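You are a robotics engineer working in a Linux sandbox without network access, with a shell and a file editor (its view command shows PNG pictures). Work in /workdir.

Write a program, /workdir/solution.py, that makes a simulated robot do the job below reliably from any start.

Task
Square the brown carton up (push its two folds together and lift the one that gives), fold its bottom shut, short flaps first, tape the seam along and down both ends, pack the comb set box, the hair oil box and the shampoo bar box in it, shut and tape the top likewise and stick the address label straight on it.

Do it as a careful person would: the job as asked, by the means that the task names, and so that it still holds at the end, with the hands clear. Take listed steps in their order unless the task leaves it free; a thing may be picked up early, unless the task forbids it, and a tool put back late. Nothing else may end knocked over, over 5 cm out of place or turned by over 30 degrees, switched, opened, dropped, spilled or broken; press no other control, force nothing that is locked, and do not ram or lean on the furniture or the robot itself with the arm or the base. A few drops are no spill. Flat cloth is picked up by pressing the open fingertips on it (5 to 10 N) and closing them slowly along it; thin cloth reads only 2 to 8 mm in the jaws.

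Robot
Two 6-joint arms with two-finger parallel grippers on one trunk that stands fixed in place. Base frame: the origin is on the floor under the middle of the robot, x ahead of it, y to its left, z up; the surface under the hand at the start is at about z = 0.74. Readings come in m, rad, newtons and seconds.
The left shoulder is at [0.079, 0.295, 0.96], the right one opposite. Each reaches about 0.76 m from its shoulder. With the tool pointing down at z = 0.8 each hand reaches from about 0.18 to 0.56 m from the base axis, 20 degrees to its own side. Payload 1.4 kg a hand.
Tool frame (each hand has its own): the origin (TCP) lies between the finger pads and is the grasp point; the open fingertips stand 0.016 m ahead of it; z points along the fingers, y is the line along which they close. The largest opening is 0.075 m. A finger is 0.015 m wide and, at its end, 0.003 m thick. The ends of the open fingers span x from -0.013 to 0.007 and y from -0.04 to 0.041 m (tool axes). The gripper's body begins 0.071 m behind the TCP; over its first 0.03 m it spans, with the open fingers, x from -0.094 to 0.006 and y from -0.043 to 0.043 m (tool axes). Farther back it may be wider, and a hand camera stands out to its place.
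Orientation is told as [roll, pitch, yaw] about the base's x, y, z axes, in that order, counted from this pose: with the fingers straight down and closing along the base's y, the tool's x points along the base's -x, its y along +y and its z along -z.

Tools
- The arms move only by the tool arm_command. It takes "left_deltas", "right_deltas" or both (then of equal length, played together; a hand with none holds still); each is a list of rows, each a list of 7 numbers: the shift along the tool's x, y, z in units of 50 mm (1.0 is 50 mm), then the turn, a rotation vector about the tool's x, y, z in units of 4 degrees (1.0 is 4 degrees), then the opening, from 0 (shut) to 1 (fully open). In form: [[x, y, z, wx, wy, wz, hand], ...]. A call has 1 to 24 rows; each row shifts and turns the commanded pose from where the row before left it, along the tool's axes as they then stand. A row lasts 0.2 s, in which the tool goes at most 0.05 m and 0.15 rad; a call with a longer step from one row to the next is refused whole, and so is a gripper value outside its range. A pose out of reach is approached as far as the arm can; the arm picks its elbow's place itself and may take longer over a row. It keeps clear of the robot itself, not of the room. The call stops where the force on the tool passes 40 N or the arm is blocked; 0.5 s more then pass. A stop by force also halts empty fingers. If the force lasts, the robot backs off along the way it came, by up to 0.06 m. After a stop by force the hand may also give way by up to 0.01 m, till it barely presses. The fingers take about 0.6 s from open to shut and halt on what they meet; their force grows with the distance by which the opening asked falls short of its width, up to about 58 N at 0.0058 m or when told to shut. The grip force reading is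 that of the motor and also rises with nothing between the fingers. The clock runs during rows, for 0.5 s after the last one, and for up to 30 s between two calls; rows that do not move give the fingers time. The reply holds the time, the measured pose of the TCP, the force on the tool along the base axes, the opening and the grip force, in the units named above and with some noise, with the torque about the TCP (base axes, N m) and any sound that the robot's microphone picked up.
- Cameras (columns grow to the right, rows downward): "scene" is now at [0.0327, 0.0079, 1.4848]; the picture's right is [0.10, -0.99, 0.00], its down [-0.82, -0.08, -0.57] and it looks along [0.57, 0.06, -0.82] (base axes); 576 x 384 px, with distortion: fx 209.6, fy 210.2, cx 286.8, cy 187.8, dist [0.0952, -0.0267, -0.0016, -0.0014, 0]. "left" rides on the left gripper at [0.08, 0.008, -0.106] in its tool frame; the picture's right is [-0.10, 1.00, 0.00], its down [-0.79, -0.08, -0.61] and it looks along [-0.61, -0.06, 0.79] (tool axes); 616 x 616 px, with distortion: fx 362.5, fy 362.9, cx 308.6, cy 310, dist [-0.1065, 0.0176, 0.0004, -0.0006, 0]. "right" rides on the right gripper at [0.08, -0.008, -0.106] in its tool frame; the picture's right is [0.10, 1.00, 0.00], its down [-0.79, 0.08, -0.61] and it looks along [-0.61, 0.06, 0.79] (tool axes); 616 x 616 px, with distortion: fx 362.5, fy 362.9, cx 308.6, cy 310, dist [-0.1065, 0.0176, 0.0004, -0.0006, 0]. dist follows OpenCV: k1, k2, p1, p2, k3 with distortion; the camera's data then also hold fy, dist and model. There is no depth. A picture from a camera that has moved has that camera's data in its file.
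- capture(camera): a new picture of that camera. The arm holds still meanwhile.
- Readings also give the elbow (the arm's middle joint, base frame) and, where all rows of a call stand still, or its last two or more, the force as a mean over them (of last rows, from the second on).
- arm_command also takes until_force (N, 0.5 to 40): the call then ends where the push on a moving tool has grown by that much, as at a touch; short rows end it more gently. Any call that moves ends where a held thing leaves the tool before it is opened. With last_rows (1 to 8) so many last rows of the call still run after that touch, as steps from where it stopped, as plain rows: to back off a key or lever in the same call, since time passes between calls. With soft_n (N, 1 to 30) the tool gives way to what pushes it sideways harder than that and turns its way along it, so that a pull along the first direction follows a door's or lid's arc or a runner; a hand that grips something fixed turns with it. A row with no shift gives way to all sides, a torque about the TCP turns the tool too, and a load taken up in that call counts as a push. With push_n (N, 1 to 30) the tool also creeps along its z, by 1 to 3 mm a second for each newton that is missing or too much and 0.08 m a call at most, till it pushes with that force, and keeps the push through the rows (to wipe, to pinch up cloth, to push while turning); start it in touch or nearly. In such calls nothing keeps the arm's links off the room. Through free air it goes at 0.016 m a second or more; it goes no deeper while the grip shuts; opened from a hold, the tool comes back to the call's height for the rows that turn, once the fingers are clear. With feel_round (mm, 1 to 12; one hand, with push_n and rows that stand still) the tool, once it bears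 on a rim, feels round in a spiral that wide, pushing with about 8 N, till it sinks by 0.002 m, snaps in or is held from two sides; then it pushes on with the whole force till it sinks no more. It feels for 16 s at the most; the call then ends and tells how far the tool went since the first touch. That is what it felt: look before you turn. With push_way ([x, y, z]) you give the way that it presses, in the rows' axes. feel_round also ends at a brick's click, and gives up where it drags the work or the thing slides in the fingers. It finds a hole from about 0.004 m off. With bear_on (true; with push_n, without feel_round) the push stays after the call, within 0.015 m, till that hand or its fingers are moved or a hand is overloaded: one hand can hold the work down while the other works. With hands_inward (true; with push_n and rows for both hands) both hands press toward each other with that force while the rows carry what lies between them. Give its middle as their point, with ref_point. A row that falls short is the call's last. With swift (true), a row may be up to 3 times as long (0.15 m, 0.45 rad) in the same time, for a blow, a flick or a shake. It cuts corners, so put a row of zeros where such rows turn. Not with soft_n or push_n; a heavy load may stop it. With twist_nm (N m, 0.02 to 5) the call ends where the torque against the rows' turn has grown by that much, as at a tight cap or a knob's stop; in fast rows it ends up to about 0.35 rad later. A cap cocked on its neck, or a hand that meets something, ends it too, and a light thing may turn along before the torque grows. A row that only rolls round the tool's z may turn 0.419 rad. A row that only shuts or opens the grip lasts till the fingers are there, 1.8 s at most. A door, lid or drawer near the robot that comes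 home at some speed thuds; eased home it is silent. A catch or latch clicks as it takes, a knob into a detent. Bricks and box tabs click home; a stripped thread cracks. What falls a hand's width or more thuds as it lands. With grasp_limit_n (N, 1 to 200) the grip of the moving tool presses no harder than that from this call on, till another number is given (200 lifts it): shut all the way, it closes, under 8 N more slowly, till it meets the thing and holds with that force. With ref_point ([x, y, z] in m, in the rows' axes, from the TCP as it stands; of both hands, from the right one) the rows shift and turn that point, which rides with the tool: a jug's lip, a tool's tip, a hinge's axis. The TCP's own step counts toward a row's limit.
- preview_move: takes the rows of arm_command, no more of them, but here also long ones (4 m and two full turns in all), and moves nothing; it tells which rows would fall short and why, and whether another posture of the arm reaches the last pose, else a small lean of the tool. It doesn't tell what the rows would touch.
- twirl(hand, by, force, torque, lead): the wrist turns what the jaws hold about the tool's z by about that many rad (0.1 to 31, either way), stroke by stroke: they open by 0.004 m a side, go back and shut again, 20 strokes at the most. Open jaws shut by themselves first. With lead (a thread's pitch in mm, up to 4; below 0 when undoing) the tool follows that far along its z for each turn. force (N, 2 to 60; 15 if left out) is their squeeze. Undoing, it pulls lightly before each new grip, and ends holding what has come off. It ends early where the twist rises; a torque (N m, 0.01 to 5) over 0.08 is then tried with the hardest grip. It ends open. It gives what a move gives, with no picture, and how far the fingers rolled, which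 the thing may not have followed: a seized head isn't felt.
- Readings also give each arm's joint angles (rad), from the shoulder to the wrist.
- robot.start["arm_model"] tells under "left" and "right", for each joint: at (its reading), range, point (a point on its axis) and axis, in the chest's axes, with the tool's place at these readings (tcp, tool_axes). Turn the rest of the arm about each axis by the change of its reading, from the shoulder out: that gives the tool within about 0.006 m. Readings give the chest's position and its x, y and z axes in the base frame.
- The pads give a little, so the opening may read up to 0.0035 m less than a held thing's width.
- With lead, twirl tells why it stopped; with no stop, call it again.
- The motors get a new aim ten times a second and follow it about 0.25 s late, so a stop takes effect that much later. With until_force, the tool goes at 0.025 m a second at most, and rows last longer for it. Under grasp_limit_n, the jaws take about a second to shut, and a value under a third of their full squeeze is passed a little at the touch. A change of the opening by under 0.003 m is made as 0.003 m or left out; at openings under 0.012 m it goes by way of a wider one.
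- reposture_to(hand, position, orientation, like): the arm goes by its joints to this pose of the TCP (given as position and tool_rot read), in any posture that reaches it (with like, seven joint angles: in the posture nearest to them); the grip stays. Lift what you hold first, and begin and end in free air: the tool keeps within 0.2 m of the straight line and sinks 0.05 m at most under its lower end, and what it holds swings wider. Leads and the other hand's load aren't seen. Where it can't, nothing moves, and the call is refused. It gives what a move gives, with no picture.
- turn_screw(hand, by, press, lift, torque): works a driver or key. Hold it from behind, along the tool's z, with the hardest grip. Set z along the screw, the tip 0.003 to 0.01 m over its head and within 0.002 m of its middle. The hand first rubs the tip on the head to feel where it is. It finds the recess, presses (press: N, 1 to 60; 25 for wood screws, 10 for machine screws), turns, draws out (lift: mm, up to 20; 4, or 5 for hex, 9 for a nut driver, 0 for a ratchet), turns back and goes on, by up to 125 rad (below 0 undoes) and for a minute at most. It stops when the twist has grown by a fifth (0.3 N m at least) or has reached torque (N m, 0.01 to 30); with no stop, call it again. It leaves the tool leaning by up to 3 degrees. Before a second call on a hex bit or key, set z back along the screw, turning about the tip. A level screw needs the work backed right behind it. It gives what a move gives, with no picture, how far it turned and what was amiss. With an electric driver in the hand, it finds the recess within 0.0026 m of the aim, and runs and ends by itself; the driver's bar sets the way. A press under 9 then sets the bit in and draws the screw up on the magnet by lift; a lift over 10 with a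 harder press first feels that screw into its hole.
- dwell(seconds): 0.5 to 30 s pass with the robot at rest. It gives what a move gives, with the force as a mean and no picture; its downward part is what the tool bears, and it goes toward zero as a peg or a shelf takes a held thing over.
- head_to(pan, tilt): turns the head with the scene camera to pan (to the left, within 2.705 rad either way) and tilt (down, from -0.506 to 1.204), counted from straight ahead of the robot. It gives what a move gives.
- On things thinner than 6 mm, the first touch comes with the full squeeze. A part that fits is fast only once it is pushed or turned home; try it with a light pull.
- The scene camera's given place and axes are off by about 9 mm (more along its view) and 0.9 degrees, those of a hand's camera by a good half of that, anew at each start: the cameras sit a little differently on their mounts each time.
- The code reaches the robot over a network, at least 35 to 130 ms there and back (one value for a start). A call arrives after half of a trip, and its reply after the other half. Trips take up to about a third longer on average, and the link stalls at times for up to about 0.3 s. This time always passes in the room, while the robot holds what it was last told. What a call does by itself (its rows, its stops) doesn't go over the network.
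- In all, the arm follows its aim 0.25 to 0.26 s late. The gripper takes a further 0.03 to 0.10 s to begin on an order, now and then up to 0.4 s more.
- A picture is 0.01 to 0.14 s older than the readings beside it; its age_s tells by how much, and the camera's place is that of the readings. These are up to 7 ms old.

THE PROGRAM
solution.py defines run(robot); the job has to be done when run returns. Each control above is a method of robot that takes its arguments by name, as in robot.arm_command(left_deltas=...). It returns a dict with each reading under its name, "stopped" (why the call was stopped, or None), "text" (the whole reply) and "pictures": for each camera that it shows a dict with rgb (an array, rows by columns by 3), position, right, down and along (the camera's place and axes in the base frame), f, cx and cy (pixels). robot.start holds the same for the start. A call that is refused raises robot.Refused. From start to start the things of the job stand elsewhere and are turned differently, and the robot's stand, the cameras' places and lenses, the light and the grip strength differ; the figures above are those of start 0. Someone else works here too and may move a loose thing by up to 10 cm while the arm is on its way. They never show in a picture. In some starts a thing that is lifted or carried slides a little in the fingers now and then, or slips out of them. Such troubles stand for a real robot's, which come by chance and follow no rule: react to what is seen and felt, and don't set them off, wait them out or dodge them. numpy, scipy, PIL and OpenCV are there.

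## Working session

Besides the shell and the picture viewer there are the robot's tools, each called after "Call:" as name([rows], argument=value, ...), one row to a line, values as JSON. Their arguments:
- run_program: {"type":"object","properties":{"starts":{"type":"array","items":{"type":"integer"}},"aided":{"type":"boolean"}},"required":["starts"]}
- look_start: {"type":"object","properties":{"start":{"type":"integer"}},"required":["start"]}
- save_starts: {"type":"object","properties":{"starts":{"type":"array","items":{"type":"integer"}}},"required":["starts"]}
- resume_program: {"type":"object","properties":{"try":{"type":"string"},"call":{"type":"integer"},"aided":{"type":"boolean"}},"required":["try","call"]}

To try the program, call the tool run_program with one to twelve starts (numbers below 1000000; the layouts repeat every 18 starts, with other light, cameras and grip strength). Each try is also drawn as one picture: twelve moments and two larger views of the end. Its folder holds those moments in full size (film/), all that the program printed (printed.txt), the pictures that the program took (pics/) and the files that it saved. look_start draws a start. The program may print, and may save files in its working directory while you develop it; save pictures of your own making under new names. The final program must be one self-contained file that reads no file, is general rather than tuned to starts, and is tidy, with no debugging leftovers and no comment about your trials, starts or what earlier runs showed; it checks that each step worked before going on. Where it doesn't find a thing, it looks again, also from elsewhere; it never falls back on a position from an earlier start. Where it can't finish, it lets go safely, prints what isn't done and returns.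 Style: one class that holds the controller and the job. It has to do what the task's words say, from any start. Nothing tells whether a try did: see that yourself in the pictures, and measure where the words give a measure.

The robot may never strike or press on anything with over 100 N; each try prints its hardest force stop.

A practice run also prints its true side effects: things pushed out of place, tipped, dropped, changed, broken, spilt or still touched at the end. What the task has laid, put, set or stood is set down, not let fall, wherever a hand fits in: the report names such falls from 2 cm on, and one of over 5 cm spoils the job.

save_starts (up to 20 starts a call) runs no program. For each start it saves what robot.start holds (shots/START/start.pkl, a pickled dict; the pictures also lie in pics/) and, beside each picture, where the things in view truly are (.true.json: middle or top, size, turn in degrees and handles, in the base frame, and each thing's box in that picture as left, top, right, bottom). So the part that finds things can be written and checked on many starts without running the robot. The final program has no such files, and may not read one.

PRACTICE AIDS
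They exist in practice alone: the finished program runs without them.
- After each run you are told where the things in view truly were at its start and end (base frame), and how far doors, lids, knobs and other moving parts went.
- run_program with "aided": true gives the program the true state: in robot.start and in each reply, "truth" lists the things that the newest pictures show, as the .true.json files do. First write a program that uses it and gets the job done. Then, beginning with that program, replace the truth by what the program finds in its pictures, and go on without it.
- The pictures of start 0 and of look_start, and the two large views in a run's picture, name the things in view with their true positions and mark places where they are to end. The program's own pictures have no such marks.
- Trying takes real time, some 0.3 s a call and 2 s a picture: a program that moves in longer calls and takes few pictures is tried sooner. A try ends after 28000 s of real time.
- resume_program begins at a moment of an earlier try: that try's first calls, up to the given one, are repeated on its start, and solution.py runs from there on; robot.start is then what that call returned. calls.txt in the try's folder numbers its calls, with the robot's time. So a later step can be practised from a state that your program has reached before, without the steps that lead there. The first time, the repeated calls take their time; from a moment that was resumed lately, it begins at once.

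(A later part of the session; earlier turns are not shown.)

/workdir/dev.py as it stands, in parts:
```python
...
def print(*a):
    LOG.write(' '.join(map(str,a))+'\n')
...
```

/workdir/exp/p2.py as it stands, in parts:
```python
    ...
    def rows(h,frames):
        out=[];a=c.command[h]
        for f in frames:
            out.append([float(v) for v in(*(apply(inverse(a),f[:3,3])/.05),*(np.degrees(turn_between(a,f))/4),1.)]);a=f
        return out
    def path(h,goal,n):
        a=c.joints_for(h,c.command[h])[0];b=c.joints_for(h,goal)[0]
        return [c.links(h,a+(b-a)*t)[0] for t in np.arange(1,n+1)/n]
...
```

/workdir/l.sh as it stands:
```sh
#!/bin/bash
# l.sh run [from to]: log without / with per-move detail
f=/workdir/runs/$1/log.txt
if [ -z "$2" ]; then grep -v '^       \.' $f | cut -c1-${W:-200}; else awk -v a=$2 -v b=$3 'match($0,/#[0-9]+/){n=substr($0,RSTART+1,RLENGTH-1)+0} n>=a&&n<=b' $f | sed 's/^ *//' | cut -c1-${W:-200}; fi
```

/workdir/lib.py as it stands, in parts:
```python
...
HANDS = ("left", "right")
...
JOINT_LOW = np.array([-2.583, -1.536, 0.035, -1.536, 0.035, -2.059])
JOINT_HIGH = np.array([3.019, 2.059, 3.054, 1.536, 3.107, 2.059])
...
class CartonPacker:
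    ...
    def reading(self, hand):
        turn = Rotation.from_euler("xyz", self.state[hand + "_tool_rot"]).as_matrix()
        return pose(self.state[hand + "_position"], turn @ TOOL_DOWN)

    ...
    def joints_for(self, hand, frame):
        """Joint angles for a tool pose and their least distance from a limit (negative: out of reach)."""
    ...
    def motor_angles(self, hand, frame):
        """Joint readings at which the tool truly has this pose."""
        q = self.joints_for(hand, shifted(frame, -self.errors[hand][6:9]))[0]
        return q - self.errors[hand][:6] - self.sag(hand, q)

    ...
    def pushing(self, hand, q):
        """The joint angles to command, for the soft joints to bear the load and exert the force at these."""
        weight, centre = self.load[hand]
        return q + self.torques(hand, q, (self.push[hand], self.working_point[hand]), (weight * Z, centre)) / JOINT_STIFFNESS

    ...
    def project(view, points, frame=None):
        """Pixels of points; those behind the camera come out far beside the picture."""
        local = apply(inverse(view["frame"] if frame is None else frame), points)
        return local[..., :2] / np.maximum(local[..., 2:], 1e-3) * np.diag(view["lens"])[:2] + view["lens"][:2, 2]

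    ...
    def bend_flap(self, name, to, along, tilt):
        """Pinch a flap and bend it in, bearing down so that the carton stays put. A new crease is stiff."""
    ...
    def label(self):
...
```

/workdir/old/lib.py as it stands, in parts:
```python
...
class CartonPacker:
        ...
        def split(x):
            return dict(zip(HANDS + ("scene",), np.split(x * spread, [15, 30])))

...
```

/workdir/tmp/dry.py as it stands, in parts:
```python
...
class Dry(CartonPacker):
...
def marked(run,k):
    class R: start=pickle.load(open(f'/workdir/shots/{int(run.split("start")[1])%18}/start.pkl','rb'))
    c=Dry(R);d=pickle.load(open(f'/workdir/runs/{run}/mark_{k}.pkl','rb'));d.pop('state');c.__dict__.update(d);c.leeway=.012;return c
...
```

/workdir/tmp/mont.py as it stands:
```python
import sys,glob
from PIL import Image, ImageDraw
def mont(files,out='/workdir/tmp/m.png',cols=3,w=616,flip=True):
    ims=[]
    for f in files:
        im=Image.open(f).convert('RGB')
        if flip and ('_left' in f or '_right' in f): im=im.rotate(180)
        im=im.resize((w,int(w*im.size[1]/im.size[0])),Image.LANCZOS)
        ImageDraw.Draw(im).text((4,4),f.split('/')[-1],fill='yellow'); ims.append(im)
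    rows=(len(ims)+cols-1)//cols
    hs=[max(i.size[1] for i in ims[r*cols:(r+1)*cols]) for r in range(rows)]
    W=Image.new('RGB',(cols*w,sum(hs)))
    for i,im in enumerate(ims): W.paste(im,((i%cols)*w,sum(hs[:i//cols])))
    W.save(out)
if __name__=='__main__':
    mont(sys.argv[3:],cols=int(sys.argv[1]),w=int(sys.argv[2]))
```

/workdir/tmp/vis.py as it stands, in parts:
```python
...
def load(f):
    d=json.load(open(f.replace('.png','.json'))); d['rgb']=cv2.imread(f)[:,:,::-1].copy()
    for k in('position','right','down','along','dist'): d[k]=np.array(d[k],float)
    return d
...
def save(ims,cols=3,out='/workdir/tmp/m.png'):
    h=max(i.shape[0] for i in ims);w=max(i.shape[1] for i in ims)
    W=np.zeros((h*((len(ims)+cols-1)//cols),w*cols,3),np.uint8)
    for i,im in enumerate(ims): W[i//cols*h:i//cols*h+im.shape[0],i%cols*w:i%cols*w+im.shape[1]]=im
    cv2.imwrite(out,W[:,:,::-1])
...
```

```bash
cd /workdir
cp -r src old/src_078; for n in 30 32 33 34 36 37 38 39 41 42 44 49; do echo "--- $n"; grep -E "Trouble|FAILED|CRASH|STOP|TAPE|PACKED|MARK 13" runs/078_start$n/log.txt | cut -c1-150 | sed 's/^ *//' | awk '/PACKED/{p=p" "$NF;next}{print}END{print "packed",p}'; done
```

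```text
--- 30
TAPE #396 p110 True 26 29 26 80 69 64 85 78 78 81 78 82 81 79 76 77 72 74
#466 STOP take_box+18 stopped in row 4 (left hand): the held thing left the tool; the commanded pose is now the measured one [] {'left': 0.006, 'ri
Trouble in trying to pack the comb set box: the arms were stopped (stopped in row 4 (left hand): the held thing left the tool).
TAPE #921 p230 False -2 -3 -2 3 1 -1 -1 -1 -3 -0 15 -1 0 18 18 10 8 5
TAPE #1009 p247 True 47 44 34 38 24 37 81 82 76 83 85 86 85 85 84 80 77 76
=== MARK 13 at call 1088 t=1592 cpu=165
packed  0.0 0.9 1.61 1.05
--- 32
TAPE #402 p110 True 37 31 33 74 75 61 83 80 81 77 82 79 78 78 76 76 78 72
TAPE #867 p211 True 43 40 36 35 33 42 82 83 80 81 82 83 83 80 79 76 76 78
=== MARK 13 at call 953 t=1441 cpu=137
packed  0.78 2.02 1.07
--- 33
TAPE #423 p116 True 42 40 40 80 75 61 87 86 87 93 82 81 85 85 76 76 74 79
TAPE #894 p223 True 30 26 26 39 38 43 89 86 81 82 81 85 83 84 83 82 78 80
=== MARK 13 at call 979 t=1506 cpu=138
packed  0.9 1.39 1.04
--- 34
Trouble in trying to bend the left flap: the left flap jams.
TAPE #459 p122 True 29 23 23 74 79 46 85 80 81 79 82 78 74 80 74 77 75 76
TAPE #929 p223 True 31 29 30 39 30 34 79 82 84 81 80 82 80 80 77 84 75 79
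=== MARK 13 at call 1014 t=1463 cpu=168
packed  0.77 1.55 1.08
--- 36
TAPE #412 p116 True 34 30 33 74 70 64 81 78 80 77 80 84 79 77 74 73 73 70
TAPE #888 p223 True 15 24 24 43 42 33 80 80 87 88 84 84 83 81 75 74 74 76
=== MARK 13 at call 973 t=1429 cpu=146
packed  0.96 1.42 1.15
--- 37
TAPE #411 p116 True 19 22 15 67 64 54 84 87 84 81 80 85 82 83 75 73 76 80
TAPE #880 p223 True 44 40 30 46 41 50 85 78 83 85 91 90 85 84 79 87 84 79
=== MARK 13 at call 966 t=1500 cpu=155
packed  0.93 1.51 1.09
--- 38
TAPE #418 p116 True 32 29 33 91 63 63 81 80 83 80 79 84 81 78 75 81 78 75
TAPE #891 p223 True 46 38 37 43 39 36 82 82 89 89 89 88 89 86 85 82 80 77
=== MARK 13 at call 971 t=1490 cpu=128
packed  0.9 1.64 1.06
--- 39
TAPE #396 p110 True . 20 26 92 91 74 81 74 84 74 75 80 74 78 72 69 65 68
Trouble in trying to pack the shampoo bar box: the shampoo bar box has been moved.
#748 STOP bend_flap+21 None ["left hand out of reach, approached as far as the arm can: row 1 (row 1: the arm can't take that pose from this postur
TAPE #908 p227 True 45 29 39 28 36 37 73 78 85 80 83 77 83 74 79 73 71 73
=== MARK 13 at call 996 t=1458 cpu=135
packed  0.92 2.0 0.01 1.08
--- 41
TAPE #400 p110 False 9 19 17 62 60 54 78 84 82 77 77 76 79 73 70 71 74 71
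TAPE #496 p127 True 24 14 17 61 59 46 79 79 80 82 82 77 81 74 76 74 68 70
TAPE #963 p228 True 28 13 28 30 37 41 76 78 83 82 77 84 76 75 74 75 76 76
=== MARK 13 at call 1039 t=1548 cpu=140
packed  0.92 1.46 1.01
--- 42
TAPE #416 p110 True 28 26 28 84 79 69 79 74 80 76 77 76 75 73 75 67 69 72
TAPE #900 p217 True 29 30 31 35 29 30 79 80 81 83 81 85 83 83 79 77 73 74
#922 STOP take_gun+17 stopped in row 5 (right hand): the held thing left the tool; the commanded pose is now the measured one [] {'left': 0.001, 'r
Trouble in trying to put the gun back: the arms were stopped (stopped in row 5 (right hand): the held thing left the tool).
=== MARK 13 at call 1011 t=1472 cpu=129
packed  0.76 1.83 0.9
--- 44
TAPE #420 p116 True . . . 85 77 64 84 81 84 76 75 82 81 75 77 71 63 72
TAPE #927 p229 True 21 21 14 47 40 45 75 77 77 77 83 76 76 76 74 77 74 72
#998 STOP lay_label+21 None ["left hand out of reach, approached as far as the arm can: row 1 (row 1: the arm can't take that pose from this postur
Trouble in trying to stick the label on: the arms were stopped (left hand out of reach, approached as far as the arm can: row 1 (row 1: the arm can't 
=== MARK 13 at call 1015 t=1502 cpu=182
packed  0.93 1.4 1.1
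--- 49
TAPE #461 p125 False 24 27 14 33 3 -2 92 87 83 82 84 84 85 85 79 81 80 77
TAPE #550 p142 True 22 19 14 82 75 65 94 92 89 89 82 87 85 83 85 80 80 81
#691 STOP draw_box+8 None ["left hand out of reach, approached as far as the arm can: row 11 (row 11: the arm would meet the robot's body; short by
Trouble in trying to pack the shampoo bar box: the shampoo bar box has been moved.
TAPE #1080 p272 True 20 21 15 57 50 47 88 83 86 98 91 94 82 83 95 86 79 80
=== MARK 13 at call 1161 t=1779 cpu=263
packed  1.7 0.0 0.91 0.03 1.14
```

View /workdir/runs/078_start30/film.png

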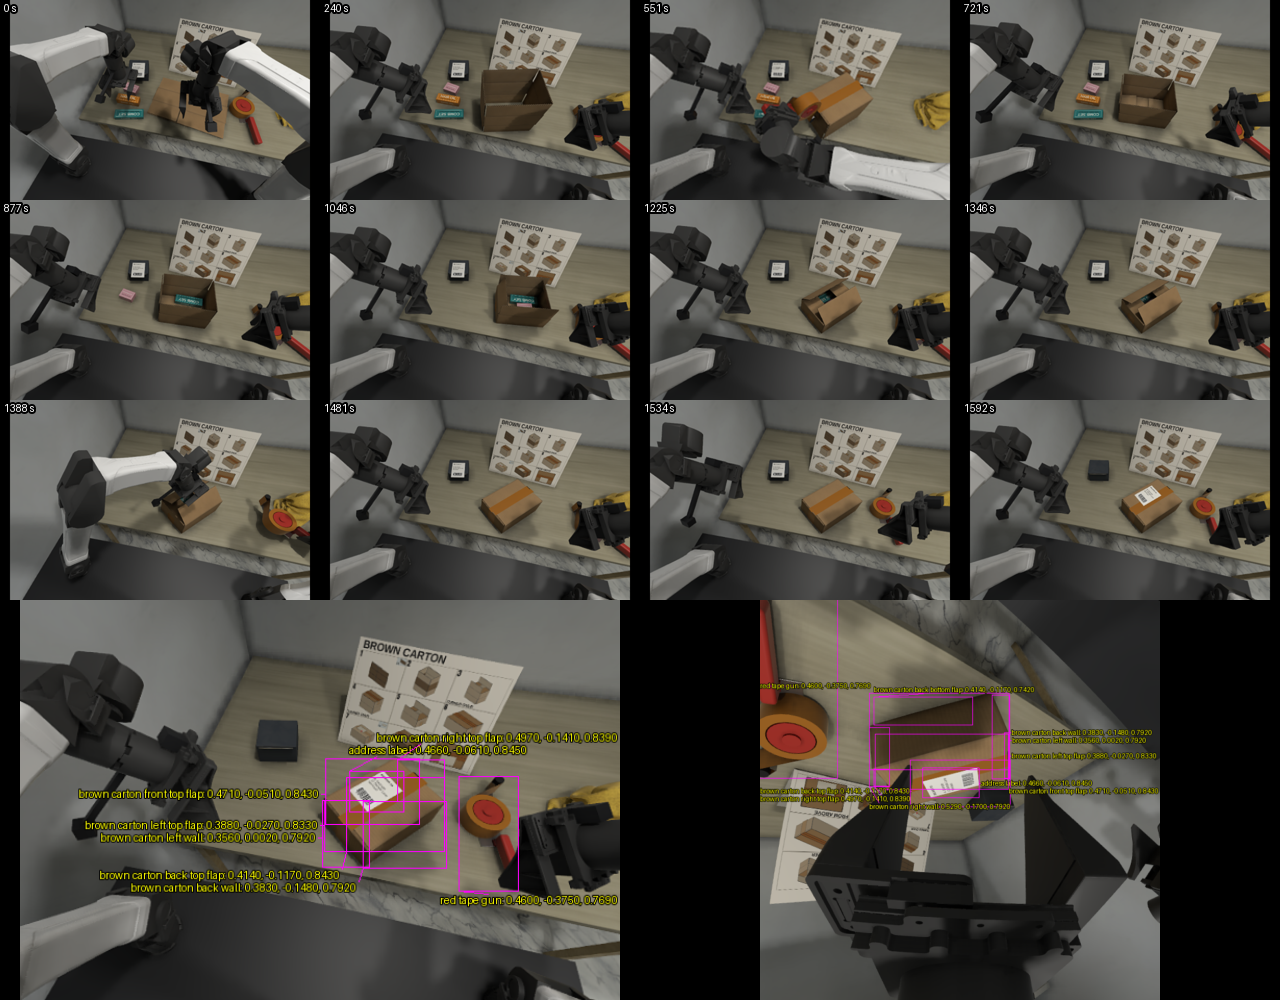

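```bash
cd /workdir && W=170 ./l.sh 078_start30 838 922 | grep -v "slide_standing\|clamp" | head -70
```

```text
SEE #840 p216 gun q [0.93] [ 0.381 -0.512] 49.0  off [ 1. -1.] 0.0 tilt 0
.#842 take_gun+6 r miss [ 1. -2.  2.] F [ 1. -0. -0.] w 55
glance #846 p219 gun q [0.83] [ 0.38 -0.51] 49.2  off [-0.  1.] 0.2 tilt 0
.#847 take_gun+9 r miss [ 0. -1.  0.] F [ 1.  0. -1.] w 55
.#848 take_gun+11 r miss [-1. -0.  0.] F [ 1.  1. -1.] w 55
.#850 take_gun+13 r miss [-2.  2. -1.] F [ 1.  0. -1.] w 30
.#852 take_gun+17 r miss [ 1. -1.  0.] F [ 0.  0. -0.] w 22
DO #852 tape_seam 0.35 midway=-0.045 slope=89 arms=0.4@lead+1
.#853 tape_seam+18 l miss [-1. -3.  0.] F [ 0. -0. -1.] w 75
glance #857 p222 carton q [0.85] [ 0.443 -0.081] 44.9 [92. 56. 98. 42. 93.] TRUE W=88 bb=90 bt=53 fb=90 ft=42 lb=90 lt=99 rb=90 rt=89 off [ 2. -1.] -0.1 tilt 90
.#858 tape_seam+20 l miss [-1. -2. -1.] F [ 0. -0. -2.] w 75
.#860 tape_seam+22 l miss [2. 5. 4.] F [  1.  -2. -17.] w 59
.#862 tape_seam+23 r miss [-2.  4. -0.] F [0. 0. 0.] w 22
.#863 tape_seam+24 r miss [-5.  2. -2.] F [ 1.  1. -1.] w 22
.#868 tape_seam+26 r miss [-3.  2. -3.] F [-0. -0.  1.] w 22
.#869 tape_seam+27 l miss [2. 4. 5.] F [  4.  -5. -17.] w 59 r miss [-11.   7.  -3.] F [-5.  4.  1.] w 22
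.#870 tape_seam+28 r miss [-10.   7.  -4.] F [-5.  3.  2.] w 22
.#871 tape_seam+30 l miss [1. 5. 4.] F [  1.  -2. -17.] w 59 r miss [-6.  3. -0.] F [-0.  0.  1.] w 22
.#872 tape_seam+31 r miss [-2. -0.  1.] F [ 1.  0. -1.] w 22
.#873 lead+1 r miss [-2. -1.  0.] F [ 1.  1. -7.] w 22
.#874 lead+1 r miss [-4.  2.  0.] F [-1.  1. -6.] w 22
.#875 lead+1 r miss [-3.  2.  1.] F [-0.  1. -7.] w 22
.#876 tape_seam+34 l miss [-0.  1. -0.] F [-0.  0.  0.] w 0
.#877 tape_seam+35 l miss [ 2. -1.  6.] F [-0. -0. -0.] w 0
.#878 tape_seam+36 l miss [2. 0. 1.] F [  1.  -0. -12.] w 0
.#879 lead+1 r miss [-3.  0. -2.] F [-1.  1. -6.] w 22
.#880 lead+1 r miss [-2. -0. -2.] F [-1.  1. -6.] w 22
.#881 lead+1 r miss [-3.  5.  1.] F [ 3. -0. -1.] w 22
.#882 tape_seam+39 l miss [-0.  1.  1.] F [ -3.   2. -13.] w 0 r miss [-2. -2.  0.] F [ 7. -4. -1.] w 22
.#883 lead+1 r miss [-2. -1. -1.] F [ 6. -4. -1.] w 22
.#884 tape_seam+43 r miss [-2. -1. -2.] F [ 3. -3. -1.] w 22
.#885 tape_seam+43 r miss [ 0. -1.  4.] F [ 5. -2. -3.] w 22
.#886 tape_seam+43 r miss [ 4.  3. 11.] F [ 5. -2. -4.] w 22
.#887 tape_seam+46 l miss [ 1. -1.  1.] F [ -0.   0. -13.] w 0 r miss [-3.  6.  0.] F [ 0. -0. -1.] w 22
.#888 tape_seam+47 r miss [-1.  1.  1.] F [-1. -1.  1.] w 22
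.#889 tape_seam+48 l miss [-1.  1. -4.] F [-0.  0. -1.] w 0
.#891 tape_seam+50 r miss [-3.  4.  2.] F [-1. -1.  1.] w 22
DO #892 lay('right',) 0.00 x=0.38 y=-0.51 yaw=49.2 
.#895 lay+6 r miss [4. 0. 2.] F [-1. -0.  1.] w 22
.#896 lay+7 r miss [2. 3. 3.] F [-0. -0.  0.] w 22
.#898 lay+9 r miss [ 7.  3. 22.] F [-0. -1. -1.] w 22
.#899 lay+12 r miss [8. 3. 7.] F [-0. -0. -4.] w 22
.#901 lay+14 r miss [2. 1. 1.] F [-1. -1.  2.] w 50
SEE #908 p225 carton q [0.94] [ 0.442 -0.08 ] 45.2 [92. 56. 97. 55. 92.] TRUE W=88 bb=90 bt=53 fb=90 ft=53 lb=90 lt=99 rb=90 rt=89 off [ 1. -0.] 0.2 tilt 90
.#913 tape_is_on+6 r miss [-1. -1.  2.] F [-0.  0.  1.] w 75
TAPE #921 p230 False -2 -3 -2 3 1 -1 -1 -1 -3 -0 15 -1 0 18 18 10 8 5
```

```bash
cd /workdir && W=150 ./l.sh 078_start30 945 1000 | head -48
```

```text
.#945 tape_seam+20 l miss [-3. -2. -2.] F [ 1. -0. -2.] w 75
.#950 tape_seam+22 l miss [-5.  3.  4.] F [  2.  -2. -18.] w 59
.#952 tape_seam+23 r miss [-0.  1. -0.] F [ 1.  0. -1.] w 22
.#953 tape_seam+24 r miss [-6.  2.  1.] F [ 2.  1. -2.] w 22
.#958 tape_seam+26 r miss [-2.  1. -1.] F [0. 0. 0.] w 22
~#959 tape_seam+27 heard: rip
.#959 tape_seam+27 l miss [-5.  3.  4.] F [  5.  -5. -17.] w 59 r miss [-8.  6. -1.] F [-4.  4.  0.] w 22
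~#960 tape_seam+28 heard: snap, rip
.#960 tape_seam+28 r miss [-8.  6. -2.] F [-4.  4.  1.] w 22
.#961 tape_seam+30 l miss [-6.  3.  3.] F [  2.  -2. -17.] w 59 r miss [-2.  3.  2.] F [-0.  0.  0.] w 22
.#962 tape_seam+31 r miss [0. 2. 1.] F [ 1.  0. -2.] w 22
~#963 lead+1 heard: rip
.#963 lead+1 r miss [-3. -1. -1.] F [ 1.  1. -7.] w 22
~#964 lead+1 heard: rip
.#964 lead+1 r miss [-3.  0. -1.] F [-0.  1. -6.] w 22
~#965 lead+1 heard: rip
.#965 lead+1 r miss [-4.  1. -1.] F [ 0.  1. -7.] w 22
.#966 tape_seam+34 l miss [ 1. -1.  0.] F [-0.  1.  1.] w 0
.#967 tape_seam+35 l miss [ 0. -2.  6.] F [-0.  0. -0.] w 0
.#968 tape_seam+36 l miss [1. 0. 1.] F [ -0.   0. -12.] w 0
~#969 lead+1 heard: rip, rip, rip
.#969 lead+1 r miss [-3. -1. -3.] F [-2.  0. -5.] w 22
~#970 lead+1 heard: rip, rip
.#970 lead+1 r miss [-3.  1. -2.] F [-1.  1. -6.] w 22
.#971 lead+1 r miss [-2.  1. -0.] F [2. 0. 0.] w 22
~#972 tape_seam+39 heard: rip
.#972 tape_seam+39 l miss [-1.  0.  1.] F [ -3.   2. -13.] w 0 r miss [-2. -5. -2.] F [ 6. -4. -1.] w 22
~#973 lead+1 heard: rip, snap, rip
.#973 lead+1 r miss [-2. -5. -0.] F [ 6. -4. -1.] w 22
.#974 tape_seam+43 r miss [-0. -4.  0.] F [ 4. -2. -1.] w 22
~#975 tape_seam+43 heard: snap
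.#975 tape_seam+43 r miss [-1. -6.  1.] F [ 5. -2. -3.] w 22
.#976 tape_seam+46 l miss [ 0. -1.  1.] F [ -1.   1. -13.] w 0 r miss [-3.  4.  0.] F [-0. -0.  0.] w 22
.#977 tape_seam+47 r miss [-3.  3.  3.] F [ 0. -0. -0.] w 22
.#978 tape_seam+48 l miss [-3.  1. -4.] F [ 0.  1. -0.] w 0
.#980 tape_seam+50 r miss [-3.  2.  3.] F [-1. -0.  0.] w 22
DO #981 lay('right',) 0.00 x=0.391 y=-0.509 yaw=49.1 
.#984 lay+6 r miss [ 4. -3.  2.] F [ 0. -0.  0.] w 22
.#985 lay+7 r miss [3. 0. 2.] F [ 0. -0.  0.] w 22
.#987 lay+9 r miss [ 2. -0.  3.] F [-0. -0.  0.] w 22
.#988 lay+12 r miss [ 1. -1.  1.] F [ 1. -0. -1.] w 22
.#990 lay+14 r miss [1. 0. 3.] F [-0. -1.  1.] w 50
SEE #996 p242 carton q [0.89] [ 0.442 -0.08 ] 45.1 [ 92.  90. 110.  90.  92.] TRUE W=88 bb=90 bt=90 fb=90 ft=90 lb=90 lt=99 rb=90 rt=90 off [ 1. -0.] 
```

```bash
cd /workdir && echo 49; W=130 ./l.sh 078_start49 398 432 | grep -v "take_gun" | head -50; echo 34; W=170 ./l.sh 078_start34 | grep -B4 -A6 "flap jams" | cut -c1-170
```

```text
49
.#402 tape_seam+22 l miss [-3.  4.  3.] F [  2.  -2. -16.] w 59
.#405 tape_seam+23 r miss [-1.  2.  0.] F [ 2.  1. -2.] w 22
.#406 tape_seam+24 r miss [-3.  2. -3.] F [-1. -0.  2.] w 22
.#411 tape_seam+26 r miss [-1.  2. -2.] F [-1. -1.  2.] w 22
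.#412 tape_seam+27 l miss [-2.  4.  2.] F [  4.  -5. -15.] w 59 r miss [-9.  8. -1.] F [-5.  3.  2.] w 22
~#413 tape_seam+28 heard: rip
.#413 tape_seam+28 r miss [-9.  7. -4.] F [-5.  3.  2.] w 22
.#414 tape_seam+30 l miss [-5.  3.  2.] F [  2.  -2. -16.] w 59 r miss [-4.  2.  0.] F [-1.  0.  1.] w 22
.#415 tape_seam+31 r miss [1. 1. 1.] F [ 0. -0.  0.] w 22
~#416 lead+1 heard: rip
.#416 lead+1 r miss [-3.  0. -0.] F [ 1.  0. -6.] w 22
~#417 lead+1 heard: rip
.#417 lead+1 r miss [-3.  3.  0.] F [-1.  1. -6.] w 22
~#418 lead+1 heard: rip
.#418 lead+1 r miss [-1.  2.  1.] F [-1.  1. -6.] w 22
.#419 tape_seam+34 l miss [-0.  2. -2.] F [-0.  0.  1.] w 0
.#420 tape_seam+35 l miss [0. 0. 4.] F [-0. -0. -1.] w 0
.#421 tape_seam+36 l miss [ 0.  1. -1.] F [ -0.  -0. -12.] w 0
~#422 lead+1 heard: rip, rip, rip
.#422 lead+1 r miss [-3.  1. -2.] F [-0.  1. -6.] w 22
~#423 lead+1 heard: rip, rip
.#423 lead+1 r miss [-3.  2. -1.] F [-1.  1. -4.] w 22
.#424 lead+1 r miss [-1.  7. -0.] F [ 1. -0.  0.] w 22
.#425 tape_seam+39 l miss [-2.  1. -1.] F [ -3.   2. -13.] w 0 r miss [-0.  2.  0.] F [ 5. -4. -0.] w 22
.#426 lead+1 r miss [-1.  2.  0.] F [ 5. -4. -0.] w 22
~#427 tape_seam+43 heard: snap
.#427 tape_seam+43 r miss [ 0.  1. -0.] F [ 4. -3. -2.] w 22
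.#428 tape_seam+46 l miss [-1.  1. -1.] F [ -0.  -0. -13.] w 0 r miss [-1.  4. -1.] F [-2. -1.  2.] w 22
.#429 tape_seam+47 r miss [-1.  2.  2.] F [-2. -0.  1.] w 22
.#430 tape_seam+48 l miss [-2. -0.  6.] F [-0.  0. -1.] w 0
.#432 tape_seam+50 r miss [-0.  1.  1.] F [-2. -1.  2.] w 22
34
  SEE #182 p63 carton q [0.89] [ 0.4   -0.062] 13.2 [92.  0. -1.  1.  0.] TRUE W=91 bb=2 ft=2 lb=1 off [3. 2.] 0.2 tilt 90
=== MARK 3 at call 182 t=293 cpu=80
 DO #182 bend_flap('left', 46) 0.00 along=0.01 tilt=28 
    glance #187 p66 carton q [0.84] [ 0.4   -0.062] 13.2 [92.  0. -1.  1.  0.] TRUE W=91 bb=2 ft=2 lb=1 off [3. 2.] 0.2 tilt 90
Trouble in trying to bend the left flap: the left flap jams.
  SEE #212 p69 carton q [0.88] [ 0.413 -0.079] 19.2 [90.  2. 11. -1.  0.] TRUE W=90 lb=13 lt=1 off [ 2. -1.] 0.2 tilt 90
 DO #212 bend_flap('left', 46) 0.00 along=0.01 tilt=28 
    glance #217 p72 carton q [0.82] [ 0.413 -0.079] 19.2 [90.  2. 11. -1.  0.] TRUE W=90 lb=13 lt=1 off [ 2. -1.] 0.2 tilt 90
  SEE #238 p75 carton q [0.9] [ 0.413 -0.082] 19.7 [90.  2. 21. -0. -0.] TRUE W=90 bt=1 ft=1 lb=21 lt=1 off [ 4. -0.] 0.7 tilt 90
 DO #238 bend_flap('right', 46) 0.00 along=0.01 tilt=28 
    glance #243 p78 carton q [0.87] [ 0.413 -0.082] 19.7 [90.  2. 21. -0. -0.] TRUE W=90 bt=1 ft=1 lb=21 lt=1 off [ 4. -0.] 0.7 tilt 90
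```

```bash
cd /workdir && grep -B7 "flap jams" runs/078_start34/log.txt | cut -c1-150; echo; grep -B3 -A8 "STOP" runs/078_start39/log.txt | cut -c1-230; echo; grep -B4 -A12 "STOP" runs/078_start44/log.txt | cut -c1-230; echo;  grep -B2 -A4 "STOP" runs/078_start49/log.txt | cut -c1-230
```

```text
    glance #187 p66 carton q [0.84] [ 0.4   -0.062] 13.2 [92.  0. -1.  1.  0.] TRUE W=91 bb=2 ft=2 lb=1 off [3. 2.] 0.2 tilt 90
       .#192 bend_flap+11 r miss [ 0. -2. -0.] F [ 0.  0. -2.] T [-2.1   1.76 -0.63] w 50
       .#197 bend_flap+13 r miss [ 1. -0. -3.] F [-1. -0.  1.] T [-1.98  1.47 -0.67] w 15
       .#199 bend_flap+17 r miss [-0. -1. -4.] F [-1. -0. -4.] T [-2.12  1.68 -0.72] w 3
       .#200 bend_flap+17 r miss [ -7. -13.   2.] F [ 1.  4. -8.] T [1.68 0.23 0.26] w 6
       .#201 bend_flap+17 r miss [ 3. -2. 15.] F [-1.  2. -4.] T [ 2.53 -0.26  0.29] w 19
       .#202 bend_flap+17 r miss [18.  3. 28.] F [-5. -3. -1.] T [2.28 0.4  0.64] w 32
Trouble in trying to bend the left flap: the left flap jams.

       .#744 bend_flap+17 l miss [-5.  0.  1.] F [ 0.  1. -3.] T [-1.44  1.42 -2.19] w 3
       .#745 bend_flap+17 l miss [-5. -0.  2.] F [ 1.  1. -3.] T [-4.42  1.44 -2.2 ] w 3
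       .#747 bend_flap+20 l miss [-4.  0. -5.] F [ 0.  0. -0.] T [ 1.2  -0.55 -0.67] w 4
   #748 STOP bend_flap+21 None ["left hand out of reach, approached as far as the arm can: row 1 (row 1: the arm can't take that pose from this posture; short by 0.0 m and 0.087 rad)"] {'left': 0.006, 'right': 0.014}
       .#749 bend_flap+22 l miss [-2.  2.  0.] F [ 1. -1.  2.] T [-1.3  -0.77  1.12] w 30
       .#750 shut_near+27 r miss [-1.  1. -3.] F [-1. -1.  3.] w 0
  SEE #756 p195 carton q [0.91] [ 0.445 -0.132] 7.6 [92. 43. 98. -1. 93.] TRUE W=88 bb=90 bt=44 fb=90 lb=90 lt=98 rb=90 rt=89 off [-2. -2.] -0.4 tilt 90
 DO #756 shut_far 0.00 tilt=45.7 lean=16 
       .#757 shut_far+8 r miss [ 1. -0. -1.] F [ 0. -0. -0.] w 0
    glance #761 p198 carton q [0.82] [ 0.445 -0.132] 7.6 [92. 43. 98. -1. 93.] TRUE W=88 bb=90 bt=44 fb=90 lb=90 lt=98 rb=90 rt=89 off [-2. -2.] -0.4 tilt 90
       .#762 shut_far+10 r miss [-0. -1. -2.] F [ 1.  0. -2.] w 0
       .#763 shut_far+11 r miss [-7. -3.  0.] F [  2.   1. -11.] w 0

       .#994 lay_label+17 r miss [0. 2. 3.] F [ 0.  0. -2.] w 0
       .#995 lay_label+19 r miss [-5. -2. -3.] F [-1. -1.  2.] w 0
       .#996 lay_label+19 r miss [-1. -3.  3.] F [-0.  0.  1.] w 0
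       .#997 lay_label+20 r miss [-1. -1.  4.] F [ 1.  1. -9.] w 0
   #998 STOP lay_label+21 None ["left hand out of reach, approached as far as the arm can: row 1 (row 1: the arm can't take that pose from this posture; short by 0.0 m and 0.052 rad)"] {'left': 0.068, 'right': 0.032}
Trouble in trying to stick the label on: the arms were stopped (left hand out of reach, approached as far as the arm can: row 1 (row 1: the arm can't take that pose from this posture).
       .#999 back_off+3 l miss [ -2.   0. -10.] F [-0.  1. -2.] w 12 r miss [ 1. -0.  2.] F [-0. -0.  0.] w 0
       .#1001 back_off+13 l miss [ -6.   3. -19.] F [-4.  3.  0.] w 12
       .#1002 back_off+13 r miss [-1. -2. -1.] F [-1. -1.  3.] w 0
  SEE #1009 p247 label q [0.84] [ 0.451 -0.024] -44.4  off [ 0. -2.] -0.4 tilt 0
  SEE #1015 p250 carton q [0.81] [ 0.422 -0.046] 45.2 [93. 90. 92. 90. 98.] TRUE W=88 bb=90 bt=90 fb=90 ft=90 lb=90 lt=99 rb=90 rt=90 off [-0. -5.] -0.8 tilt 90
=== MARK 13 at call 1015 t=1502 cpu=182

  PACKED #684 comb set box 0.0
  SEE #690 p180 comb set box q [0.85] [0.197 0.196] -5.4  off [-4.  3.] 0.6 tilt 0
   #691 STOP draw_box+8 None ["left hand out of reach, approached as far as the arm can: row 11 (row 11: the arm would meet the robot's body; short by 0.005 m and 0.017 rad)"] {'left': 0.004, 'right': 0.002}
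       .#692 draw_box+8 l miss [ 1. -1.  0.] F [-1.  0. -0.] w 6
    glance #696 p183 comb set box q [0.68] [0.192 0.194] -5.1  off [-9.  1.] 0.9 tilt 0
       .#697 draw_box+11 l miss [ 2. -2. -0.] F [-0.  1. -1.] w 0
       .#698 draw_box+12 l miss [ 1. -3.  0.] F [2. 0. 2.] w 0
```

```bash
cd /workdir && cat v.sh; ls runs/078_start44/pics | tail -8; ls runs/078_start44/film; sed -n '996,1000p' runs/078_start44/calls.txt | cut -c1-200
```

```text
#!/bin/bash
# v.sh cols width items...  ; item = pic number (14), fN = film moment, 'hands' = all hand pics, 'scenes'; RUN=dir to choose the run
d=${RUN:-$(ls -d /workdir/runs/* | tail -1)}; c=$1; w=$2; shift 2; rm -f /workdir/tmp/m.png; fs=()
for i in "$@"; do
 case $i in
  f*) fs+=($d/film/$(printf %02d ${i#f})_*.png);;
  p*) fs+=($(ls $d/pics/*.png | grep -v /000_ | sort -t/ -k1,1V | sort -V | sed -n "${i#p}p"));;
  hands) fs+=($(ls $d/pics/*_left.png $d/pics/*_right.png 2>/dev/null| grep -v /000_));;
  scenes) fs+=($(ls $d/pics/*_scene.png | grep -v /000_));;
  *) fs+=($(ls $d/pics/$(printf %03d $i)_*.png));;
 esac
done
python3 /workdir/tmp/mont.py $c $w "${fs[@]}"
971_scene.json
971_scene.png
996_left.json
996_left.png
997_right.json
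997_right.png
998_scene.json
998_scene.png
00_0s.png
01_153s.png
02_467s.png
03_681s.png
04_836s.png
05_992s.png
06_1118s.png
07_1265s.png
08_1363s.png
09_1398s.png
10_1454s.png
11_1503s.png
996 1480.8 s arm_command
997 1482.2 s arm_command
998 1483.6 s arm_command
999 1484.3 s arm_command
1000 1485.9 s dwell
```

```bash
cd /workdir && cat > tmp/lab.py <<'E'
# close-ups of the label in the last pictures of runs
import sys,glob,pickle,re;sys.path.insert(0,'/workdir')
from lib import *
from PIL import Image
tiles=[]
for run in sys.argv[1:]:
    f=sorted(glob.glob(f'runs/{run}/obs_*.pkl'),key=lambda s:int(re.findall(r'obs_(\d+)',s)[0]))[-1]
    d,b,views,pic=pickle.load(open(f,'rb'))
    pics=sorted(glob.glob(f'runs/{run}/pics/*.png'),key=lambda s:int(s.split('/')[-1].split('_')[0]))[-3:]
    for v in views[-3:]:
        if v['camera']=='scene': continue
        p=[q for q in pics if v['camera'] in q][0];im=np.array(Image.open(p).convert('RGB'))
        c=CartonPacker.project(v,d['things']['label'][:3]).astype(int)
        im=np.pad(im,((100,100),(100,100),(0,0)));t=im[c[1]+20:c[1]+180,c[0]+20:c[0]+180][::-1,::-1]
        tiles.append(cv2.resize(t,(320,320),interpolation=cv2.INTER_CUBIC))
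while len(tiles)%4: tiles.append(0*tiles[0])
Image.fromarray(np.vstack([np.hstack(tiles[i:i+4]) for i in range(0,len(tiles),4)])).save('tmp/m.png')
E
python3 tmp/lab.py 078_start44 078_start39 078_start36 078_start41
```

```text
(no output)
```

View /workdir/tmp/m.png

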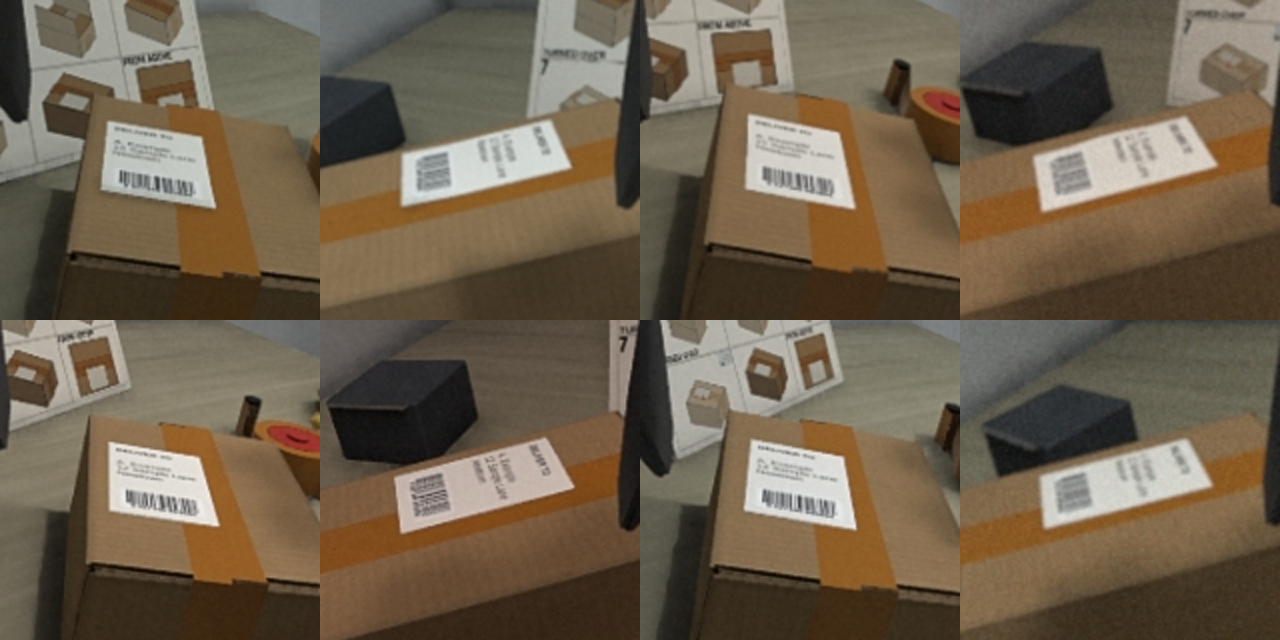

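```bash
cd /workdir && grep -A24 "DO #9[0-9]* whole" runs/078_start44/log.txt | tail -25 | cut -c1-140 | head -18; cat > tmp/t_q.py <<'E'
import sys;sys.path.insert(0,'/workdir/tmp');sys.argv=['x','none']
exec(open('/workdir/tmp/dry.py').read().split("if __name__")[0])
def play(s,rows):
    for h in rows:
        s.opening[h],s.push[h],s.aim[h]=rows[h][-1]
        f=sys._getframe(2)
        while f.f_code.co_name in('move','travel','both','follow'): f=f.f_back
        if h=='left' and f.f_code.co_name in('lay_label','bend_flap'): print(f.f_code.co_name,f.f_lineno-f.f_code.co_firstlineno,s.pushing(h,s.motor_angles(h,s.aim[h])))
Dry.play=play
print(JOINT_LOW,JOINT_HIGH)
c=marked('078_start44',12);c.label()
c=marked('078_start39',9);c.things['carton'][[0,1,5]]=.445,-.132,7.6;c.bend_flap('near',80,.106,76)
E
python3 tmp/t_q.py
```

```text
 DO #971 whole 0.09 pitch=25.1 swing=3.13 
       .#973 take_label+6 l miss [ 1.  1. -4.] F [-7. -2.  3.] w 30
    glance #977 p244 label q [0.99] [0.505 0.293] 1.9  off [-1. -2.] -0.1 tilt 0
       .#981 take_label+9 l miss [ 2. -1. -1.] F [ 2.  0. -1.] w 30
       .#986 take_label+11 l miss [-2.  0. -1.] F [ 2.  0. -1.] w 13
       .#988 take_label+14 l miss [-1. -0. -5.] F [-5. -1.  1.] w 0
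       .#989 lay_label+11 l miss [ 1. -2. -2.] F [-0. -0.  0.] w 0
       .#993 lay_label+13 l miss [ 4. -5. 10.] F [ 0. -0. -2.] w 0
       .#994 lay_label+17 r miss [0. 2. 3.] F [ 0.  0. -2.] w 0
       .#995 lay_label+19 r miss [-5. -2. -3.] F [-1. -1.  2.] w 0
       .#996 lay_label+19 r miss [-1. -3.  3.] F [-0.  0.  1.] w 0
       .#997 lay_label+20 r miss [-1. -1.  4.] F [ 1.  1. -9.] w 0
   #998 STOP lay_label+21 None ["left hand out of reach, approached as far as the arm can: row 1 (row 1: the arm can't take that pose from t
Trouble in trying to stick the label on: the arms were stopped (left hand out of reach, approached as far as the arm can: row 1 (row 1: the 
       .#999 back_off+3 l miss [ -2.   0. -10.] F [-0.  1. -2.] w 12 r miss [ 1. -0.  2.] F [-0. -0.  0.] w 0
       .#1001 back_off+13 l miss [ -6.   3. -19.] F [-4.  3.  0.] w 12
       .#1002 back_off+13 r miss [-1. -2. -1.] F [-1. -1.  3.] w 0
  SEE #1009 p247 label q [0.84] [ 0.451 -0.024] -44.4  off [ 0. -2.] -0.4 tilt 0
[-2.583 -1.536  0.035 -1.536  0.035 -2.059] [3.019 2.059 3.054 1.536 3.107 2.059]
lay_label 11 [ 0.846  0.164  2.507 -0.721  1.687 -1.55 ]
lay_label 13 [ 0.846  0.366  2.519 -0.811  1.683 -1.543]
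lay_label 21 [ 0.861  0.135  2.74  -0.8    1.696 -1.535]
lay_label 22 [-0.126 -0.473  1.966  1.416  0.897 -0.816]
bend_flap 8 [ 0.489  0.228  2.438 -0.648  0.665 -0.242]
bend_flap 11 [ 0.604  0.365  2.329 -0.727  0.773 -0.176]
bend_flap 13 [ 0.604  0.365  2.329 -0.727  0.773 -0.176]
bend_flap 17 [ 0.604  0.392  2.35  -0.64   0.797 -0.178]
bend_flap 17 [ 0.495  0.568  2.124 -0.553  0.598  0.18 ]
bend_flap 17 [ 0.428  0.802  1.931 -0.648  0.435  0.634]
bend_flap 17 [ 0.398  1.081  1.781 -1.023  0.323  1.294]
bend_flap 20 [ 0.445  0.695  1.971 -0.644  0.446  0.487]
bend_flap 22 [ 0.31   0.599  2.034 -0.449  0.325  0.312]
```

```bash
cd /workdir && cat > tmp/t_c.py <<'E'
import sys;sys.path.insert(0,'/workdir')
from lib import *
import pickle
np.set_printoptions(precision=3,suppress=True,linewidth=200)
class R: start=pickle.load(open('shots/0/start.pkl','rb'))
for run,ks in (('078_start39',(8,9,10,11)),('078_start44',(12,13)),('078_start49',(7,8,9))):
  for k in ks:
    c=CartonPacker(R);c.__dict__.update(pickle.load(open(f'runs/{run}/mark_{k}.pkl','rb')))
    print(run,k,*[(h,(c.joints_for(h,c.command[h])[0]-c.joints_for(h,c.reading(h))[0]).round(3)) for h in HANDS],c.astray)
E
python3 tmp/t_c.py; grep -h "lay_label+13" runs/078_start*/log.txt | cut -c1-90; grep -h "DO #.* whole .*swing" runs/078_start*/log.txt | cut -c1-150
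```

```text
078_start39 8 ('left', array([-0.008,  0.011,  0.   ,  0.008, -0.014, -0.006])) ('right', array([ 0.005,  0.011, -0.017,  0.005,  0.009,  0.011])) set()
078_start39 9 ('left', array([-0.006,  0.004,  0.004,  0.006, -0.015, -0.006])) ('right', array([ 0.007,  0.007, -0.024,  0.012,  0.011,  0.009])) set()
078_start39 10 ('left', array([-0.068, -0.074,  0.111, -0.046, -0.045, -0.102])) ('right', array([ 0.007,  0.003, -0.009,  0.008,  0.   ,  0.016])) set()
078_start39 11 ('left', array([-0.06 , -0.075,  0.127, -0.066, -0.046, -0.099])) ('right', array([-0.004,  0.004, -0.01 ,  0.013,  0.004,  0.001])) set()
078_start44 12 ('left', array([ 0.001, -0.014,  0.006, -0.005,  0.01 ,  0.014])) ('right', array([ 0.004,  0.005, -0.012,  0.004,  0.001,  0.001])) set()
078_start44 13 ('left', array([-0.002,  0.008, -0.015,  0.007,  0.005, -0.003])) ('right', array([ 0.02 , -0.003, -0.01 , -0.003,  0.014,  0.021])) set()
078_start49 7 ('left', array([ 0.   , -0.012,  0.004,  0.004, -0.006,  0.004])) ('right', array([-0.003, -0.003,  0.007, -0.011,  0.009,  0.002])) set()
078_start49 8 ('left', array([ 0.   , -0.012,  0.004,  0.004, -0.006,  0.004])) ('right', array([-0.003, -0.003,  0.007, -0.011,  0.009,  0.002])) set()
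078_start49 9 ('left', array([-0.005, -0.009,  0.015, -0.003, -0.008, -0.   ])) ('right', array([-0.   ,  0.003,  0.003, -0.003,  0.007,  0.008])) set()
       .#1065 lay_label+13 l miss [ 2. -5.  9.] F [ 4. -3. -4.] w 0
       .#930 lay_label+13 l miss [ 1. -2. 10.] F [ 4. -3. -4.] w 0
       .#956 lay_label+13 l miss [ 1. -2.  9.] F [ 3. -2. -3.] w 0
       .#991 lay_label+13 l miss [ 0. -2. 10.] F [ 8. -5. -7.] w 0
       .#950 lay_label+13 l miss [ 2. -3. 11.] F [ 3. -2. -4.] w 0
       .#943 lay_label+13 l miss [ 1. -4. 10.] F [ 2. -1. -2.] w 0
       .#948 lay_label+13 l miss [ 2. -4.  8.] F [ 3. -2. -4.] w 0
       .#973 lay_label+13 l miss [ 1. -4. 13.] F [12. -7. -6.] w 0
       .#1016 lay_label+13 l miss [ 2. -5.  8.] F [ 2. -1. -3.] w 0
       .#988 lay_label+13 l miss [ 4. -3.  8.] F [ 3. -2. -4.] w 0
       .#993 lay_label+13 l miss [ 4. -5. 10.] F [ 0. -0. -2.] w 0
       .#1138 lay_label+13 l miss [ 4. -5. 10.] F [ 2. -1. -2.] w 0
 DO #1047 whole 0.00 pitch=25 swing=0 
 DO #907 whole 0.00 pitch=25 swing=0 
 DO #937 whole 0.00 pitch=25 swing=0 
 DO #972 whole 0.00 pitch=25 swing=0 
 DO #932 whole 0.00 pitch=25 swing=0 
 DO #922 whole 0.00 pitch=25 swing=0 
 DO #931 whole 0.00 pitch=25 swing=0 
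 DO #949 whole 0.00 pitch=25 swing=0 
 DO #1001 whole 0.00 pitch=25 swing=0 
 DO #965 whole 0.00 pitch=25 swing=0 
 DO #971 whole 0.09 pitch=25.1 swing=3.13 
 DO #1121 whole 0.12 pitch=25 swing=0 
```

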